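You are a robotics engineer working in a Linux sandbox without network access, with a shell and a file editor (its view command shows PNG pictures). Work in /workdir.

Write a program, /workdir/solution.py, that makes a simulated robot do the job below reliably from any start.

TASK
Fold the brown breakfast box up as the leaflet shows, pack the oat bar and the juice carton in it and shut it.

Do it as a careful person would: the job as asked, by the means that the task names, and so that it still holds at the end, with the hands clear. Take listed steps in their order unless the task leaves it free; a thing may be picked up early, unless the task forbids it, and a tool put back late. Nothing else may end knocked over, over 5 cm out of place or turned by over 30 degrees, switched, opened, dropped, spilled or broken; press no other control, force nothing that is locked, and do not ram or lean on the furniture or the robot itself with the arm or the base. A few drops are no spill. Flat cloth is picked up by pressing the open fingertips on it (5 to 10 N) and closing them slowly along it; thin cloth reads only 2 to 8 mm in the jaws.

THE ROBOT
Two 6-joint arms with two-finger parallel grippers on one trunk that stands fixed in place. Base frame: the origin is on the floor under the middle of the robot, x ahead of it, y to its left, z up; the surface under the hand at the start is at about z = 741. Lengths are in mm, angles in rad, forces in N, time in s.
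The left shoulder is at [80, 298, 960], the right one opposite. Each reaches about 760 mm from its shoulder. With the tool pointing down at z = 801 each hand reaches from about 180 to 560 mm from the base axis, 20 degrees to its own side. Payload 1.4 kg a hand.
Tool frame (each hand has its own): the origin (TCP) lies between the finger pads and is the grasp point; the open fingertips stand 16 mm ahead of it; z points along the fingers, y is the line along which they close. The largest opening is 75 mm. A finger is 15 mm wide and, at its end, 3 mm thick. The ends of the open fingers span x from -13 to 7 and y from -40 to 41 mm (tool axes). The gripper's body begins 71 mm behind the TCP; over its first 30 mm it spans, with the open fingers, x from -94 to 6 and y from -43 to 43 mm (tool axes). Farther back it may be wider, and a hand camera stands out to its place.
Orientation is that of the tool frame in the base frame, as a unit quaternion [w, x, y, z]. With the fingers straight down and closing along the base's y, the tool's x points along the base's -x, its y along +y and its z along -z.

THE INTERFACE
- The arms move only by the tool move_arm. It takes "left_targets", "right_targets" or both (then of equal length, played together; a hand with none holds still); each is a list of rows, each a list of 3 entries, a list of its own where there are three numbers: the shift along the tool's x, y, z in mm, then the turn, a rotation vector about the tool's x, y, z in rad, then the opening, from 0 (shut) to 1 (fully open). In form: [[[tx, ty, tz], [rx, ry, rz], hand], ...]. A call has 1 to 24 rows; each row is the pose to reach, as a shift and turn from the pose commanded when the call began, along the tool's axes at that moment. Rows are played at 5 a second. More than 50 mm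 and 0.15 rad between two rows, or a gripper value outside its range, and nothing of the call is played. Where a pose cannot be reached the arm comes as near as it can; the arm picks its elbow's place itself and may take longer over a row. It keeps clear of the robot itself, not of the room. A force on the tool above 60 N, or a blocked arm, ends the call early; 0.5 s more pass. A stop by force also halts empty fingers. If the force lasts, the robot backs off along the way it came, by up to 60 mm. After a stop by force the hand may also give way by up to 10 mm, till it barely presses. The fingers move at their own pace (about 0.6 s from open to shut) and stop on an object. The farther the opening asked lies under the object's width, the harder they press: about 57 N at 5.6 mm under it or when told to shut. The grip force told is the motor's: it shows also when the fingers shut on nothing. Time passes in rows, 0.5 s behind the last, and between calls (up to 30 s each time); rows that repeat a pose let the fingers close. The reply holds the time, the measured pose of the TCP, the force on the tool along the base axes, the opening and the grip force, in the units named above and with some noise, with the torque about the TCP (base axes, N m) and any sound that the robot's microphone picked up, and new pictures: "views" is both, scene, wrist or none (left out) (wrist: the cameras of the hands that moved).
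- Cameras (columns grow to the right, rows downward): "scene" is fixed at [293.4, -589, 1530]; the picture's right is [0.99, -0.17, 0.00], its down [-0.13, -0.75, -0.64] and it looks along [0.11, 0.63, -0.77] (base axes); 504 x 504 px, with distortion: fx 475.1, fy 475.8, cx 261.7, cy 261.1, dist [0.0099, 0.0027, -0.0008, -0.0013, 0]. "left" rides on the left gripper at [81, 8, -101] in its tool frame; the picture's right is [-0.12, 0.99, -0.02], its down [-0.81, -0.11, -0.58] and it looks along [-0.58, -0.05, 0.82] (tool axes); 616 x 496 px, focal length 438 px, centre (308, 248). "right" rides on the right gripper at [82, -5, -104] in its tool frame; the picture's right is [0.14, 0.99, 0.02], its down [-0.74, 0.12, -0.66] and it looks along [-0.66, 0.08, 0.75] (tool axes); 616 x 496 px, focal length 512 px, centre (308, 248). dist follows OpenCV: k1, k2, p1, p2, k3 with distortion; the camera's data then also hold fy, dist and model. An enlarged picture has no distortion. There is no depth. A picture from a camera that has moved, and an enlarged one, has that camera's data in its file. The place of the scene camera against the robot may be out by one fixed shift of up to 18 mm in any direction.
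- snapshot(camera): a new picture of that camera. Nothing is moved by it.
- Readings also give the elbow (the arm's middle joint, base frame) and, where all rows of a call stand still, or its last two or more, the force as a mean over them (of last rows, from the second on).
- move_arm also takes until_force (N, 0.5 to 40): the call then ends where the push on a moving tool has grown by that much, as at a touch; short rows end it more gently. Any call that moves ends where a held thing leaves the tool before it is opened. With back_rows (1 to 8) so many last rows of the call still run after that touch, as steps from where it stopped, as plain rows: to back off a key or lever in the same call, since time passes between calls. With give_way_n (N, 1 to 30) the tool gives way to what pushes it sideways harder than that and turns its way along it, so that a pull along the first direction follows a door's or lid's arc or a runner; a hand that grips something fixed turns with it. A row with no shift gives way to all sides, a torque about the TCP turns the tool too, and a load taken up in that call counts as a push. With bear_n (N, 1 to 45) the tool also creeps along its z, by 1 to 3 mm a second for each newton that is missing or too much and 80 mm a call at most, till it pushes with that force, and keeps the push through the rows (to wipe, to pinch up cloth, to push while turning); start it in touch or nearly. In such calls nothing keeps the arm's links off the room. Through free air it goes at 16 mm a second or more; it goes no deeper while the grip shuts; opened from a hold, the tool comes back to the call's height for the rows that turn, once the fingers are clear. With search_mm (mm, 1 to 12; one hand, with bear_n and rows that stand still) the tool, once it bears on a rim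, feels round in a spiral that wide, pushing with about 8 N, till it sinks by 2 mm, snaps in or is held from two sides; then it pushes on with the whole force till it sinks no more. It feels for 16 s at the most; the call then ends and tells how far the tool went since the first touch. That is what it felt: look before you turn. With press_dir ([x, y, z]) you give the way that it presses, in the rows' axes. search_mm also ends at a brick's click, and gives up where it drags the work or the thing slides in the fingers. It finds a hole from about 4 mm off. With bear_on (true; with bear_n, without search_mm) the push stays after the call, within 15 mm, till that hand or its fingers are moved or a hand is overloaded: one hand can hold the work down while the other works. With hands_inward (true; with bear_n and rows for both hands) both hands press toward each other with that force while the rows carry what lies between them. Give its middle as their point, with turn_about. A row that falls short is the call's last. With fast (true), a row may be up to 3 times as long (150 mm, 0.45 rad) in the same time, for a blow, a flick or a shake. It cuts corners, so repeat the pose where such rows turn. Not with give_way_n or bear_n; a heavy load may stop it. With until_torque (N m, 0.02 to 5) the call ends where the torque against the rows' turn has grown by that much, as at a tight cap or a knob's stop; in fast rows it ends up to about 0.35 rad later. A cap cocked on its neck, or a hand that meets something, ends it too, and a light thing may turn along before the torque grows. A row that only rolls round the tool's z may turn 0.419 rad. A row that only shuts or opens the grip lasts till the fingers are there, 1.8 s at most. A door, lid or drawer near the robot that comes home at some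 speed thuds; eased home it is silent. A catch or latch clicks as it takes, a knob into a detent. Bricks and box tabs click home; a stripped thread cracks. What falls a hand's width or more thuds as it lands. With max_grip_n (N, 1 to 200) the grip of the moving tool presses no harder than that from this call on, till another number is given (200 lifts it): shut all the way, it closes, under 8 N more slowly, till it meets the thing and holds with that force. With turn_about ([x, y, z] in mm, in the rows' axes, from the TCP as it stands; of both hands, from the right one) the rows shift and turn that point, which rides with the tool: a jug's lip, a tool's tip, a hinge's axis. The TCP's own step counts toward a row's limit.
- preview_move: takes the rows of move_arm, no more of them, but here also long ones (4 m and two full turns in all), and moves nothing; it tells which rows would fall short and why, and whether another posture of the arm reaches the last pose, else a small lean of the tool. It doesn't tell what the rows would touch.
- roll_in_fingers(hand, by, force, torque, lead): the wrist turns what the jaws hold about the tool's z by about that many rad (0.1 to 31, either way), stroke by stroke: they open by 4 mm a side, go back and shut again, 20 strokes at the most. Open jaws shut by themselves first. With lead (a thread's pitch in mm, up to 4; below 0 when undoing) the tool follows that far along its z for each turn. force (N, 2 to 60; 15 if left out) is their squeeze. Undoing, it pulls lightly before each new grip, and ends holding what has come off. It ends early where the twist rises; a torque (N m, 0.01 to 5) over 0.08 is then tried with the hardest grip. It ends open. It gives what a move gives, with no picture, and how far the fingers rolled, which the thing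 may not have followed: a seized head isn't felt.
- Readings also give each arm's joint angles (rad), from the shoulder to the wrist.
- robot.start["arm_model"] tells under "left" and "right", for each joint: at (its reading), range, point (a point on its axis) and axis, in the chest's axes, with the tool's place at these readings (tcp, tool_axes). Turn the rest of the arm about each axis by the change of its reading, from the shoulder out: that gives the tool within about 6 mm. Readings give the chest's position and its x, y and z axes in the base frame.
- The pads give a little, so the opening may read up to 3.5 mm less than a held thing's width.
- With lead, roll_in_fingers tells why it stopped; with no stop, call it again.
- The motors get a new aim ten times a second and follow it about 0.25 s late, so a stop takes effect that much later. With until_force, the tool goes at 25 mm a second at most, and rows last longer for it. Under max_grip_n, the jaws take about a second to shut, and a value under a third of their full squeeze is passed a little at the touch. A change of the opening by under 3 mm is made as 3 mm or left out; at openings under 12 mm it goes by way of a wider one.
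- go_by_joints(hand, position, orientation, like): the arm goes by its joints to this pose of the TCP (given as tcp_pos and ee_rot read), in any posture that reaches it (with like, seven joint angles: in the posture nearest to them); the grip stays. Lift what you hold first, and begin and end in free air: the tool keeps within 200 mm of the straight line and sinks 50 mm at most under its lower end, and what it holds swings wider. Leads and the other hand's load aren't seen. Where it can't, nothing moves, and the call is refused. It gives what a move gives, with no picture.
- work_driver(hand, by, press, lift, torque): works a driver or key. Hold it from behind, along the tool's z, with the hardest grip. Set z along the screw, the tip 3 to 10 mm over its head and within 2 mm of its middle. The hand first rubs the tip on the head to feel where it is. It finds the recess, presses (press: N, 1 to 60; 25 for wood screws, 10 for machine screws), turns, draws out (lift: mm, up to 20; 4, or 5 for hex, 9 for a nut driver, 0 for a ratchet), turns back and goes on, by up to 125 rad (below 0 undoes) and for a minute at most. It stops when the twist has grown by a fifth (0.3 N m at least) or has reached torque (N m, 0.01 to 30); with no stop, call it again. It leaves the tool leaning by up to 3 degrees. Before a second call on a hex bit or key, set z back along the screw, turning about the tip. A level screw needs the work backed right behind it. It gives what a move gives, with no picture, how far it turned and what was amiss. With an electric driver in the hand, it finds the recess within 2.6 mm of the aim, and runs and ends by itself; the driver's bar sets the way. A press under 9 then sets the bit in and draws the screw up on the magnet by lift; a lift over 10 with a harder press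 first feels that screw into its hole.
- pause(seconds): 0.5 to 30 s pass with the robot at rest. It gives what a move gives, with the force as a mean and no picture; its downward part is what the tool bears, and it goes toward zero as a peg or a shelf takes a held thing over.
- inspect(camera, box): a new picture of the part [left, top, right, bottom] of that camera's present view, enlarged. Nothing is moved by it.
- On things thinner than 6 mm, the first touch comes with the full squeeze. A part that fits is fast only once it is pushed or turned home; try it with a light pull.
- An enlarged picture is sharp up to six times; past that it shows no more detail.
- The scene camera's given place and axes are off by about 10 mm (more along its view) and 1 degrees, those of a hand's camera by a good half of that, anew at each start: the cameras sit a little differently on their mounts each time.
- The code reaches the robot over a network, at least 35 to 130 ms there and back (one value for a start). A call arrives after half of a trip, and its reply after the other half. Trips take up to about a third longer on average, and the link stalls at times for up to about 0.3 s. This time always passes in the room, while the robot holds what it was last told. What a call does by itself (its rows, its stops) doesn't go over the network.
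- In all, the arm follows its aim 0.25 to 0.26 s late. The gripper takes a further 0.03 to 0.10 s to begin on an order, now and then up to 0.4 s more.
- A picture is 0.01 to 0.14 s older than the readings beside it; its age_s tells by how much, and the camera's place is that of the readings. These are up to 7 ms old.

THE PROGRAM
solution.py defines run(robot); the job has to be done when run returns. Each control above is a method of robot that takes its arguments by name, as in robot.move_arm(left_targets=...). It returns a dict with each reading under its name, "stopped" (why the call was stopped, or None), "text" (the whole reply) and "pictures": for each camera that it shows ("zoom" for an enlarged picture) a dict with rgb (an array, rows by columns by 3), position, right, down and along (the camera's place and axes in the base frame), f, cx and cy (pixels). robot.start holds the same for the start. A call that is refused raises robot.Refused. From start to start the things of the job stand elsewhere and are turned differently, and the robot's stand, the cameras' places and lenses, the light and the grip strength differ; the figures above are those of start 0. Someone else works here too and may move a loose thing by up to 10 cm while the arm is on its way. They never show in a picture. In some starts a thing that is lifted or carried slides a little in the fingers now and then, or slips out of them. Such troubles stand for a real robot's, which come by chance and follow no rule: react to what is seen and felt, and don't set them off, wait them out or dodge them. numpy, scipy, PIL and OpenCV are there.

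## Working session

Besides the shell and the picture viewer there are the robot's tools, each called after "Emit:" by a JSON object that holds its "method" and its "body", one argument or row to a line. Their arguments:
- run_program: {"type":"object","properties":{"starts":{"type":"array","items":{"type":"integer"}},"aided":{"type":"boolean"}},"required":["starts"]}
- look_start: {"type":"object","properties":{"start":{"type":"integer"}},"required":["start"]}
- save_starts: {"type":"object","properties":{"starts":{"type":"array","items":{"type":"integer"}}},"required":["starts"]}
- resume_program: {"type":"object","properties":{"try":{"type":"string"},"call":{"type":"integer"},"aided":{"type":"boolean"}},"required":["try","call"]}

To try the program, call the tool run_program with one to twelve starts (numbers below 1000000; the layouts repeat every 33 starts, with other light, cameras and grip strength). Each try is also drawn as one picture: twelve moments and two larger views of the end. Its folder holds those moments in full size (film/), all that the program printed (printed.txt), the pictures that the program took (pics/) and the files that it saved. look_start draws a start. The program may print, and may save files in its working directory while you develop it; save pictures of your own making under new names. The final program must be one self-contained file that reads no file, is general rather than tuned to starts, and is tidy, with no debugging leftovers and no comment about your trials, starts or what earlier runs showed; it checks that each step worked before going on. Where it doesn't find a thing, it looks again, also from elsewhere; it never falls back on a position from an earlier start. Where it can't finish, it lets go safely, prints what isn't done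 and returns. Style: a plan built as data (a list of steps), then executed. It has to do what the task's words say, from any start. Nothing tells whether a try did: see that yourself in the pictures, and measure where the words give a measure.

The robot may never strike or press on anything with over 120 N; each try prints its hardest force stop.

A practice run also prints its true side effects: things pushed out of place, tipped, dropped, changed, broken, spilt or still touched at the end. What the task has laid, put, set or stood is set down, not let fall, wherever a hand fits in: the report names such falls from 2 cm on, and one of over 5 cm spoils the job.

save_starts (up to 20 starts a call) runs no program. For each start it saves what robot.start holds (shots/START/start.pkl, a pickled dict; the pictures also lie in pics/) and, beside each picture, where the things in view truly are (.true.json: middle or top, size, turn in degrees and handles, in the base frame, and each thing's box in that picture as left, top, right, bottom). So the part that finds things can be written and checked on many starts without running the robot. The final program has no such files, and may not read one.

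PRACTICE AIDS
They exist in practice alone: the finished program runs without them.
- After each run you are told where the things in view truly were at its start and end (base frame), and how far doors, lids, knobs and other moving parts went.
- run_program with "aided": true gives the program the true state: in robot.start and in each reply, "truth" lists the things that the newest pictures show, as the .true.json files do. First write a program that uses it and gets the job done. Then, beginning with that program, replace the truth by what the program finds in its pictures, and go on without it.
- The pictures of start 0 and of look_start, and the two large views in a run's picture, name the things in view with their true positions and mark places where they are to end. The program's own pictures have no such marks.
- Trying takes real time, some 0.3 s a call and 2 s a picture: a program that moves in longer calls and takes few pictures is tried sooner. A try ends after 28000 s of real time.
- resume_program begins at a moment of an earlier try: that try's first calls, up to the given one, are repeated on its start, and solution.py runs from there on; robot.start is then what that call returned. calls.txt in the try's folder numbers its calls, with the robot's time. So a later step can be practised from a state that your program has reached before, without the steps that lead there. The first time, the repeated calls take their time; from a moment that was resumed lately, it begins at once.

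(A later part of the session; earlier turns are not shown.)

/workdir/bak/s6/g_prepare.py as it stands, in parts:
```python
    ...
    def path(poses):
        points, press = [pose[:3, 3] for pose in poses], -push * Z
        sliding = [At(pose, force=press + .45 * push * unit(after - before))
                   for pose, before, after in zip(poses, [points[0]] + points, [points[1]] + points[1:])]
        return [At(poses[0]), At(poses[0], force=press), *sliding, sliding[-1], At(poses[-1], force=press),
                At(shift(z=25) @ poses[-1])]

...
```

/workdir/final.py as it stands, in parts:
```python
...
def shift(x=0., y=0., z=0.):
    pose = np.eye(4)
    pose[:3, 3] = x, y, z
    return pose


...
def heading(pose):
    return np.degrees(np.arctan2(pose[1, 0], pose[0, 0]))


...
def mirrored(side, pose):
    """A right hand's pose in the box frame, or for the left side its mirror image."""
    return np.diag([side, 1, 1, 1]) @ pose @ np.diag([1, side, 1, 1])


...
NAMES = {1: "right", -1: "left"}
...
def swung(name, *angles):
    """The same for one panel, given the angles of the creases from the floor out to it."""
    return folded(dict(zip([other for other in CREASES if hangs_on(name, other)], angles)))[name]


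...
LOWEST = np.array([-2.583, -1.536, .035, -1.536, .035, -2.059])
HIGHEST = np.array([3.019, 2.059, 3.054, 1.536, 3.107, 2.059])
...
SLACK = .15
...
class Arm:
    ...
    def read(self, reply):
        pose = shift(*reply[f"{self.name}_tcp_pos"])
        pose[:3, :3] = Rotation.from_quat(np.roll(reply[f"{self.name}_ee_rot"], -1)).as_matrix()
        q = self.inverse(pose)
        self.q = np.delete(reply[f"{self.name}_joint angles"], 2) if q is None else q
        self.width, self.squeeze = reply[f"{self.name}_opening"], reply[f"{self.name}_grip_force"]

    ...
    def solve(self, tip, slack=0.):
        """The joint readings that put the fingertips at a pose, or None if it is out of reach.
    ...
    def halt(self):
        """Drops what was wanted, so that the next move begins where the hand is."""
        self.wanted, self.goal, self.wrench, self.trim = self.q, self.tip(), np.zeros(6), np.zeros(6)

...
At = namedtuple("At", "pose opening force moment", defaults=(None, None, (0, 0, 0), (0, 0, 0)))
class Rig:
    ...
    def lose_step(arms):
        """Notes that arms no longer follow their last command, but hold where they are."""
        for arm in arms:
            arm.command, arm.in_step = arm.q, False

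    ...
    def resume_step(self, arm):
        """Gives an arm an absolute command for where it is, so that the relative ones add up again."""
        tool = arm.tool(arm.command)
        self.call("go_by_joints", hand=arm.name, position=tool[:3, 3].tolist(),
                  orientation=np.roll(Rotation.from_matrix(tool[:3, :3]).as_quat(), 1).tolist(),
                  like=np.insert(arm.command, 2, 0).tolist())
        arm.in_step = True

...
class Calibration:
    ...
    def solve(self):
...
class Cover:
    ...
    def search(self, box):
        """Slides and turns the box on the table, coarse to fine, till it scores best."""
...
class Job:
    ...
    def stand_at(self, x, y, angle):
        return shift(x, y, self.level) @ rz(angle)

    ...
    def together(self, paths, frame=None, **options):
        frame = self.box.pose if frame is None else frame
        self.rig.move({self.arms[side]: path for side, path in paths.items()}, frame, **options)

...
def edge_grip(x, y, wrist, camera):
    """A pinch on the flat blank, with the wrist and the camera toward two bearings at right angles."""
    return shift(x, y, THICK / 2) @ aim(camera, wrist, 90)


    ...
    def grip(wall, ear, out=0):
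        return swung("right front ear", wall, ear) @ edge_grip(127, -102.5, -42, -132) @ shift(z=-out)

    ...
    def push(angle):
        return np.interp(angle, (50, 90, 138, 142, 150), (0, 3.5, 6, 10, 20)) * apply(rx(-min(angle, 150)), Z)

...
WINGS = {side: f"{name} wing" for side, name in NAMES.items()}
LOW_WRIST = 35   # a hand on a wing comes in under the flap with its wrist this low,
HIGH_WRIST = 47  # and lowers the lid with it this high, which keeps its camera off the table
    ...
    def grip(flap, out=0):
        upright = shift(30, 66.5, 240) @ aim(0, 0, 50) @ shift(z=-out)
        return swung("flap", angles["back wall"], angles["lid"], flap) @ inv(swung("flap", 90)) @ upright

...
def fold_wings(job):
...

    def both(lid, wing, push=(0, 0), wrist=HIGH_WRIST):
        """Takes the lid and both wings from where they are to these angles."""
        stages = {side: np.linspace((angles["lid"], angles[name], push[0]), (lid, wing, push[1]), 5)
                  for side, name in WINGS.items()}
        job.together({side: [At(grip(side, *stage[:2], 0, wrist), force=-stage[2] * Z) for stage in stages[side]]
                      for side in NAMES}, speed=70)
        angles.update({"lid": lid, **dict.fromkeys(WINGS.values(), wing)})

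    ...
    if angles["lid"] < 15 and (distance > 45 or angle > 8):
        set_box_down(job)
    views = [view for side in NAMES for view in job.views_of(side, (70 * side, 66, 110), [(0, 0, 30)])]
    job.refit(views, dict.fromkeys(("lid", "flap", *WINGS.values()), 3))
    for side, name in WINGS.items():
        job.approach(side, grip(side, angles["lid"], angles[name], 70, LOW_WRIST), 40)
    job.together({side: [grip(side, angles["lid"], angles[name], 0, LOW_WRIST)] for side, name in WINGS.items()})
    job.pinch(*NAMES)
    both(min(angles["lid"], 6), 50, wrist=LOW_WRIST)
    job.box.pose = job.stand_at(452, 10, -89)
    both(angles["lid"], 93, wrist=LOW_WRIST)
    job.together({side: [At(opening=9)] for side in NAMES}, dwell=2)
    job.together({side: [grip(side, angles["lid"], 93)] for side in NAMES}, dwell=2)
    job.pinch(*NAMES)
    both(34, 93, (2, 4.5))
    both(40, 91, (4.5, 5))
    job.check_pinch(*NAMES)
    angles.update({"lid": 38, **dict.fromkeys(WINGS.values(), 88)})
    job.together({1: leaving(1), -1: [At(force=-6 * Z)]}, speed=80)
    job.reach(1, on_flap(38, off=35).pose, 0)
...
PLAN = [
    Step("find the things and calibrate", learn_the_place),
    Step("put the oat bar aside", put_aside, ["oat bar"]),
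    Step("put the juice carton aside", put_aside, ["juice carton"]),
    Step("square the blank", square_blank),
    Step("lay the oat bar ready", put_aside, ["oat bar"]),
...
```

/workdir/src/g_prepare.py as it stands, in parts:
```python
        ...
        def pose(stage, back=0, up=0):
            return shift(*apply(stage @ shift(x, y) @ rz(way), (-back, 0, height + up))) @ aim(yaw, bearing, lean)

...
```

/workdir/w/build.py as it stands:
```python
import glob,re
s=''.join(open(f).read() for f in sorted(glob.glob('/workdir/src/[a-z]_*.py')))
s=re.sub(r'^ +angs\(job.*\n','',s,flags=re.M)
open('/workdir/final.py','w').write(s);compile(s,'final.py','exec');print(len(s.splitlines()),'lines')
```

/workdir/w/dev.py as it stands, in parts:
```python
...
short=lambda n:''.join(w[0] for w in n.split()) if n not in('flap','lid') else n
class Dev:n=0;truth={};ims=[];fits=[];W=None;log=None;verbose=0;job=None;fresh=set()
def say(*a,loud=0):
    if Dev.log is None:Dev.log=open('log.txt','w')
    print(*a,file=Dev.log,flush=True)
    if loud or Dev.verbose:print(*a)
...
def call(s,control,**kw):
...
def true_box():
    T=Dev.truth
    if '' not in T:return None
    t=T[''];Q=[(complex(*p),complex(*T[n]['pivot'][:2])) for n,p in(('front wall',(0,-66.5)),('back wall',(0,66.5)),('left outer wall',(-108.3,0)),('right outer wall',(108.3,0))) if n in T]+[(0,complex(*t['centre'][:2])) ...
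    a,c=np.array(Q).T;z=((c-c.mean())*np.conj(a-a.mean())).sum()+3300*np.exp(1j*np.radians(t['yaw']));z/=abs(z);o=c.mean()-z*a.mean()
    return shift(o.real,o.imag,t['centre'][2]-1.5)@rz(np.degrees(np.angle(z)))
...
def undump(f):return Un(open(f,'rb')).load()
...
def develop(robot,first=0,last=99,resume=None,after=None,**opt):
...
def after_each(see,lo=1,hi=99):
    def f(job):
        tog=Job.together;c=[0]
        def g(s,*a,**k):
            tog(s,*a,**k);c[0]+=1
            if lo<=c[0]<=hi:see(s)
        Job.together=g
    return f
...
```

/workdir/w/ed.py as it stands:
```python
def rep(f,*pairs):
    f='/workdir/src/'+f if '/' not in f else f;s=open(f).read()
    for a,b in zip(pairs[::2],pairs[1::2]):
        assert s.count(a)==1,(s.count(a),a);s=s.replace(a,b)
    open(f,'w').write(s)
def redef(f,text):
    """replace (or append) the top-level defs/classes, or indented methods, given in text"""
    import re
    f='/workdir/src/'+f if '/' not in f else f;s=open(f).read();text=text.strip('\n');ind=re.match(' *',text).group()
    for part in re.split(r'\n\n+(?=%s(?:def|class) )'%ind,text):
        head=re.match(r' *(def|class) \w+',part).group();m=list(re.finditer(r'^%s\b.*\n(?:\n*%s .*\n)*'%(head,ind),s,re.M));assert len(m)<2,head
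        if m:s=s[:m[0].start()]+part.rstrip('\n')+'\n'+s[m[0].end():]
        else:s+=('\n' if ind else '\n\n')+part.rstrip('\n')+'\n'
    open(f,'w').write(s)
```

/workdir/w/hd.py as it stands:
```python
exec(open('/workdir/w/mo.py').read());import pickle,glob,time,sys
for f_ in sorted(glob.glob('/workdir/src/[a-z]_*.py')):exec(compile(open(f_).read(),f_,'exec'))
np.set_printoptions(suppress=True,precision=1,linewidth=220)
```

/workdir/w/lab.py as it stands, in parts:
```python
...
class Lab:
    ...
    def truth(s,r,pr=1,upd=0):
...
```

Emit:
{"method": "run_program", "body": {
  "starts": [136],
  "aided": true
}}

```text
start 136: the program ran to its end; ended at 189 s after 82 calls; force stops 0; side effects: none; picture: runs/199_start136/film.png
truly, at the start (base frame, mm): brown breakfast box middle [322.0, -91.0, 738.0], turned -95.0 degrees; oat bar middle [503.0, 266.0, 745.0], turned 84.0 degrees; brown breakfast box inside top [326.0, -91.0, 739.0], turned -95.0 degrees; juice carton middle [341.0, -416.0, 752.0], turned -1.0 degrees; brown breakfast box right back ear middle [411.0, -234.0, 738.0], turned to 0.0 degrees (shut 90.0, open 0.0); brown breakfast box right outer wall middle [311.0, -234.0, 738.0], turned to 0.0 degrees (shut 90.0, open 0.0); brown breakfast box right wall top middle [308.0, -271.0, 738.0], turned to 0.0 degrees (shut 90.0, open 0.0); brown breakfast box right inner wall middle [305.0, -309.0, 738.0], turned to 0.0 degrees (shut 90.0, open 0.0); brown breakfast box right lid wing middle [513.0, -230.0, 738.0], turned to 0.0 degrees (shut 90.0, open 0.0); brown breakfast box back wall middle [423.0, -99.0, 738.0], turned to -0.0 degrees (shut 90.0, open 0.0); brown breakfast box right front ear middle [212.0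, -218.0, 738.0], turned to -0.0 degrees (shut 90.0, open 0.0); brown breakfast box lid middle [522.0, -107.0, 738.0], turned to -0.0 degrees (shut 90.0, open 0.0); brown breakfast box front wall middle [221.0, -83.0, 738.0], turned to 0.0 degrees (shut 90.0, open 0.0); brown breakfast box tuck flap middle [617.0, -115.0, 738.0], turned to -0.0 degrees (shut 90.0, open 0.0); brown breakfast box left back ear middle [432.0, 36.0, 738.0], turned to 0.0 degrees (shut 90.0, open 0.0); brown breakfast box left outer wall middle [333.0, 51.0, 738.0], turned to 0.0 degrees (shut 90.0, open 0.0)
truly, at the end (base frame, mm): brown breakfast box middle [322.0, -91.0, 738.0], turned -95.0 degrees; brown breakfast box inside top [326.0, -91.0, 739.0], turned -95.0 degrees; juice carton middle [341.0, -416.0, 752.0], turned -1.0 degrees; brown breakfast box right inner wall middle [305.0, -309.0, 738.0], turned to 0.0 degrees (shut 90.0, open 0.0); brown breakfast box right wall top middle [308.0, -271.0, 738.0], turned to 0.0 degrees (shut 90.0, open 0.0); brown breakfast box right outer wall middle [311.0, -234.0, 738.0], turned to 0.0 degrees (shut 90.0, open 0.0); brown breakfast box right front ear middle [212.0, -218.0, 738.0], turned to -0.0 degrees (shut 90.0, open 0.0); brown breakfast box right back ear middle [411.0, -234.0, 738.0], turned to 0.0 degrees (shut 90.0, open 0.0); brown breakfast box left inner wall middle [339.0, 126.0, 738.0], turned to 0.0 degrees (shut 90.0, open 0.0); brown breakfast box right lid wing middle [513.0, -230.0, 738.0], turned to 0.0 degrees (shut 90.0, open 0.0); brown breakfast box left wall top middle [336.0, 89.0, 738.0], turned to 0.0 degrees (shut 90.0, open 0.0); brown breakfast box front wall middle [221.0, -83.0, 738.0], turned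 to 0.0 degrees (shut 90.0, open 0.0); brown breakfast box back wall middle [423.0, -99.0, 738.0], turned to -0.0 degrees (shut 90.0, open 0.0); brown breakfast box left outer wall middle [333.0, 51.0, 738.0], turned to 0.0 degrees (shut 90.0, open 0.0); brown breakfast box left front ear middle [233.0, 51.0, 738.0], turned to -0.0 degrees (shut 90.0, open 0.0); brown breakfast box lid middle [522.0, -107.0, 738.0], turned to -0.0 degrees (shut 90.0, open 0.0)
truly, parts that move: brown breakfast box right back ear turns from 90 (shut) to 0 (open) degrees: 0 at the start, 0 to 0 on the way, 0 at the end; brown breakfast box right outer wall turns from 90 (shut) to 0 (open) degrees: 0 at the start, 0 to 0 on the way, 0 at the end; brown breakfast box right wall top turns from 90 (shut) to 0 (open) degrees: 0 at the start, 0 to 0 on the way, 0 at the end; brown breakfast box right inner wall turns from 90 (shut) to 0 (open) degrees: 0 at the start, 0 to 0 on the way, 0 at the end; brown breakfast box right lid wing turns from 90 (shut) to 0 (open) degrees: 0 at the start, 0 to 0 on the way, 0 at the end; brown breakfast box back wall turns from 90 (shut) to 0 (open) degrees: -0 at the start, -0 to -0 on the way, -0 at the end; brown breakfast box right front ear turns from 90 (shut) to 0 (open) degrees: -0 at the start, -0 to -0 on the way, -0 at the end; brown breakfast box lid turns from 90 (shut) to 0 (open) degrees: -0 at the start, -0 to -0 on the way, -0 at the end
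done 155s
```

```bash
cd /workdir && cat runs/199_start136/log.txt | tail -8; ls runs/199_start136/*.pkl; RUN=195_start60 w/lg '== .*: 23 ' '== .*: 24 ' | cut -c1-220; cat >> w/dev.py <<'EOF'
def takeover(robot,side=1):
    "adopts the true state of a run that was made without the harness"
    def f(job):
        for a in job.arms.values():a.read(robot.start);job.rig.lose_step([a]);a.halt();a.opening=a.width
        for c in('scene','left','right'):job.rig.call('snapshot',camera=c)
        job.box.pose=Dev.W@true_box();job.box.pose=job.stand_at(*job.box.pose[:2,3],heading(job.box.pose));A=job.box.angles
        for n in CREASES:A[n]={'lid':0,'flap':42,'right wing':0,'left wing':0}.get(n,90);A[n]=Dev.truth.get(n,{}).get('now',A[n])
        for i in job.items.values():i.pose=job.box.pose.copy()
        say(A)
        for s in NAMES:job.rig.resume_step(job.arms[s])
    return f
def wingsee(job):
    job.rig.call('snapshot',camera='scene')
    if not all(k in Dev.truth for k in('','lid','left wing','right wing')):job.rig.call('snapshot',camera='left')
    if not all(k in Dev.truth for k in('','lid','left wing','right wing')):job.rig.call('snapshot',camera='right')
    T=Dev.truth;B=true_box()
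    say('      ',*[f"{short(k)}={T[k]['now']}" for k in('back wall','lid','left wing','right wing') if k in T],*([] if B is None else ['tilt',T['']['tilt'],'box at',(D:=inv(job.box.pose)@Dev.W@B)[:3,3],round(heading(D),1)]),*[f"{short(k)} z{T[k]['centre'][2]}" for k in('left wall top','right wall top','front wall','back wall') if k in T])
EOF
cat > solution.py <<'EOF'
exec(open('/workdir/w/dev.py').read())
TRIES=1
def run(robot):
    def bef(job):takeover(robot)(job);after_each(wingsee)(job)
    develop(robot,first=23,last=24,resume=('199_start136',82),before=bef)
EOF
```

```text
== 0: 0 find the things and calibrate
box [327.3 -88.7 738.6] -94 far 668
[-0.7 -5.5 -0.5  7.1  1.9 -0.9 -2.9 -6.3 -2.3  1.8 -9.9  8.7 -3.2 -3.3  3.4 -0.1 -5.1 45.  -0.3  0.2  0.2  0.4 -4.2] [1.2 1.  1.  0.8 0.9 0.7] [0.  4.4 2.7 1.2 0.1 0. ]
[ -2.5 -11.   -0.6  -7.2  -1.9   0.9   4.   -3.2   1.4  -3.1  -4.4  13.7   3.5   2.5   3.1 -49.3  34.7 -20.4  -0.3   0.3   0.    0.6  -4.3] [1.4 1.  1.2 0.8 0.7 0.7] [ 0.   2.6  5.7  1.7 -0.2 -0. ]
== 82: end
done 155s
runs/199_start136/state_0.pkl
runs/199_start136/state_82.pkl
runs/199_start136/state_last.pkl
195_start60
== 513: 23 fold the wings into the box
 # 517 0.83/651 moved [0.1 0.9 -0. ] -0.2 ERR [-0. -0.4 0.2] 0.1
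 near 519 fold_wings 1 0 0
 near 521 fold_wings -1 0 0
522 r [146 65 149] e[0.3 -6.1 -0.6] f[-0.2 0.8 -0.1] w39.9 | l [-146 65 149] e[0.9 -7.7 -4.8] f[-0.9 0.4 1.5] w39.9
523 r [146 65 149] e[0.5 -1. -0.9] f[0.1 -0.2 0.5] w2.1 | l [-146 65 149] e[1.1 -0.7 -4.5] f[-1.4 -0.9 1.9] w2.1
524 r [128 28 148] e[0.3 -4.4 -0.4] f[-3.2 5.1 -6. ] w2.1 | l [-128 28 148] e[-0.8 -3.6 -3.4] f[1.4 2.5 -2. ] w2.1
525 r [94 16 148] e[-1.9 -0.2 -0.7] f[0.6 -1.6 1.8] w2.1 | l [-94 16 148] e[-3.9 -0. -3.6] f[0.1 -2.7 2.5] w2.1
526 r [94 16 148] e[3.6 -0.4 -0.7] f[-0.9 2. -2.2] w8.4 | l [-94 16 148] e[-6.2 -1. -3.7] f[0.9 0.3 -0.2] w8.1
527 r [94 16 148] e[5.2 2.3 1.7] f[-0.8 -0.8 0.3] w8.4 | l [-94 16 148] e[-5.2 3.4 1.9] f[0.9 -0.4 -0.8] w8.1
528 r [94 16 148] e[-0. 1.2 1.4] f[-0.1 -0.1 0.5] w2.1 | l [-94 16 148] e[-1.7 2.3 1.8] f[0.3 -0.6 0.2] w2.1
529 r [94 -16 109] e[-1. -0.4 2.5] f[-0.3 2.2 -6.1] w2.1 | l [-94 -16 109] e[-0.1 0. 3.3] f[0.6 3. -6.4] w2.1
530 r [96 -20 100] e[-1. -0.2 3.1] f[-0.3 2.2 -6.3] w2.1 | l [-96 -20 100] e[0.7 0. 4. ] f[0.5 2.9 -7.6] w2.1
531 r [161 -47 141] e[1.4 3.9 4.4] f[-0.8 1. -2.1] w14.1 | l [-96 -20 100] e[0.3 -0.7 3.7] f[0.5 3.2 -8.9] w2.1
534 r [35 -25 180] e[1.3 -0.5 9.3] f[-1.7 1.1 -3.2] w0.0
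535 l [-161 -47 141] e[-1.9 2.1 2.9] f[1.8 5.9 -3.5] w14.1 | r [35 -33 173] e[-0. 7. 11.3] f[-0.3 -0.8 -4.7] w0.0
536 r [35 -53 148] e[-0.4 -0.7 0.6] f[-0.1 0.2 -3.2] w0.0
538 r [35 -25 207] e[-0.5 0.7 0.1] f[0.7 -0.6 0.9] w0.0
 # 546 0.88/1481 moved [-0.7 -1.1 -0.6] -0.3 ERR [0.1 -0.5 -0.6] 0.0 lid=42(41) flap=50(50) rw=89(88) lw=125(88)
== 546: 24 tuck the flap in
```

Emit:
{"method": "resume_program", "body": {
  "try": "198_start136",
  "call": 531,
  "aided": true
}}

```text
start 136: the program ran to its end; ended at 1247 s after 53 calls; force stops 0; side effects: togo flap is still touched; picture: runs/200_start136/film.png
truly, at the start (base frame, mm): brown breakfast box middle [322.0, -91.0, 738.0], turned -95.0 degrees; oat bar middle [503.0, 266.0, 745.0], turned 84.0 degrees; brown breakfast box inside top [326.0, -91.0, 739.0], turned -95.0 degrees; juice carton middle [341.0, -416.0, 752.0], turned -1.0 degrees; brown breakfast box right back ear middle [411.0, -234.0, 738.0], turned to 0.0 degrees (shut 90.0, open 0.0); brown breakfast box right outer wall middle [311.0, -234.0, 738.0], turned to 0.0 degrees (shut 90.0, open 0.0); brown breakfast box right wall top middle [308.0, -271.0, 738.0], turned to 0.0 degrees (shut 90.0, open 0.0); brown breakfast box right inner wall middle [305.0, -309.0, 738.0], turned to 0.0 degrees (shut 90.0, open 0.0); brown breakfast box right lid wing middle [513.0, -230.0, 738.0], turned to 0.0 degrees (shut 90.0, open 0.0); brown breakfast box back wall middle [423.0, -99.0, 738.0], turned to -0.0 degrees (shut 90.0, open 0.0); brown breakfast box right front ear middle [212.0, -218.0, 738.0], turned to -0.0 degrees (shut 90.0, open 0.0); brown breakfast box lid middle [522.0, -107.0, 738.0], turned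 to -0.0 degrees (shut 90.0, open 0.0); brown breakfast box front wall middle [221.0, -83.0, 738.0], turned to 0.0 degrees (shut 90.0, open 0.0); brown breakfast box tuck flap middle [617.0, -115.0, 738.0], turned to -0.0 degrees (shut 90.0, open 0.0); brown breakfast box left back ear middle [432.0, 36.0, 738.0], turned to 0.0 degrees (shut 90.0, open 0.0); brown breakfast box left outer wall middle [333.0, 51.0, 738.0], turned to 0.0 degrees (shut 90.0, open 0.0)
truly, at the end (base frame, mm): brown breakfast box middle [398.0, 51.0, 754.0], turned -99.0 degrees; oat bar middle [448.0, 70.0, 768.0], turned 81.0 degrees; brown breakfast box inside top [402.0, 50.0, 755.0], turned -99.0 degrees; juice carton middle [376.0, 8.0, 764.0], turned 171.0 degrees; brown breakfast box left lid wing middle [444.0, 137.0, 896.0], turned to 53.4 degrees (shut 90.0, open 0.0); brown breakfast box right lid wing middle [408.0, -83.0, 864.0], turned to 51.2 degrees (shut 90.0, open 0.0); brown breakfast box tuck flap middle [399.0, 22.0, 949.0], turned to 71.8 degrees (shut 90.0, open 0.0); brown breakfast box left wall top middle [413.0, 144.0, 837.0], turned to 93.9 degrees (shut 90.0, open 0.0); brown breakfast box lid middle [446.0, 24.0, 884.0], turned to 15.0 degrees (shut 90.0, open 0.0); brown breakfast box left outer wall middle [414.0, 152.0, 804.0], turned to 89.6 degrees (shut 90.0, open 0.0); brown breakfast box left inner wall middle [413.0, 145.0, 802.0], turned to 85.5 degrees (shut 90.0, open 0.0); brown breakfast box right wall top middle [379.0, -62.0, 806.0], turned to 93.5 degrees (shut 90.0, open 0.0); brown breakfast box right back ear middle [417.0, -63.0, 772.0], turned to 89.6 degrees (shut 90.0, open 0.0); brown breakfast box right outer wall middle [380.0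, -60.0, 772.0], turned to 89.6 degrees (shut 90.0, open 0.0); brown breakfast box right inner wall middle [381.0, -53.0, 773.0], turned to 85.9 degrees (shut 90.0, open 0.0); brown breakfast box back wall middle [463.0, 35.0, 788.0], turned to 89.0 degrees (shut 90.0, open 0.0)
truly, parts that move: brown breakfast box right back ear turns from 90 (shut) to 0 (open) degrees: 0 at the start, 0 to 139.1 on the way, 89.6 at the end; brown breakfast box right outer wall turns from 90 (shut) to 0 (open) degrees: 0 at the start, -2.5 to 90.4 on the way, 89.6 at the end; brown breakfast box right wall top turns from 90 (shut) to 0 (open) degrees: 0 at the start, 0 to 93.5 on the way, 93.5 at the end; brown breakfast box right inner wall turns from 90 (shut) to 0 (open) degrees: 0 at the start, 0 to 110.5 on the way, 85.9 at the end; brown breakfast box right lid wing turns from 90 (shut) to 0 (open) degrees: 0 at the start, 0 to 93.4 on the way, 51.2 at the end; brown breakfast box back wall turns from 90 (shut) to 0 (open) degrees: -0 at the start, -0.1 to 95.4 on the way, 89 at the end; brown breakfast box right front ear turns from 90 (shut) to 0 (open) degrees: -0 at the start, -76.5 to 141.9 on the way, 89.6 at the end; brown breakfast box lid turns from 90 (shut) to 0 (open) degrees: -0 at the start, -11.7 to 42.6 on the way, 15 at the end
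done 148s
```

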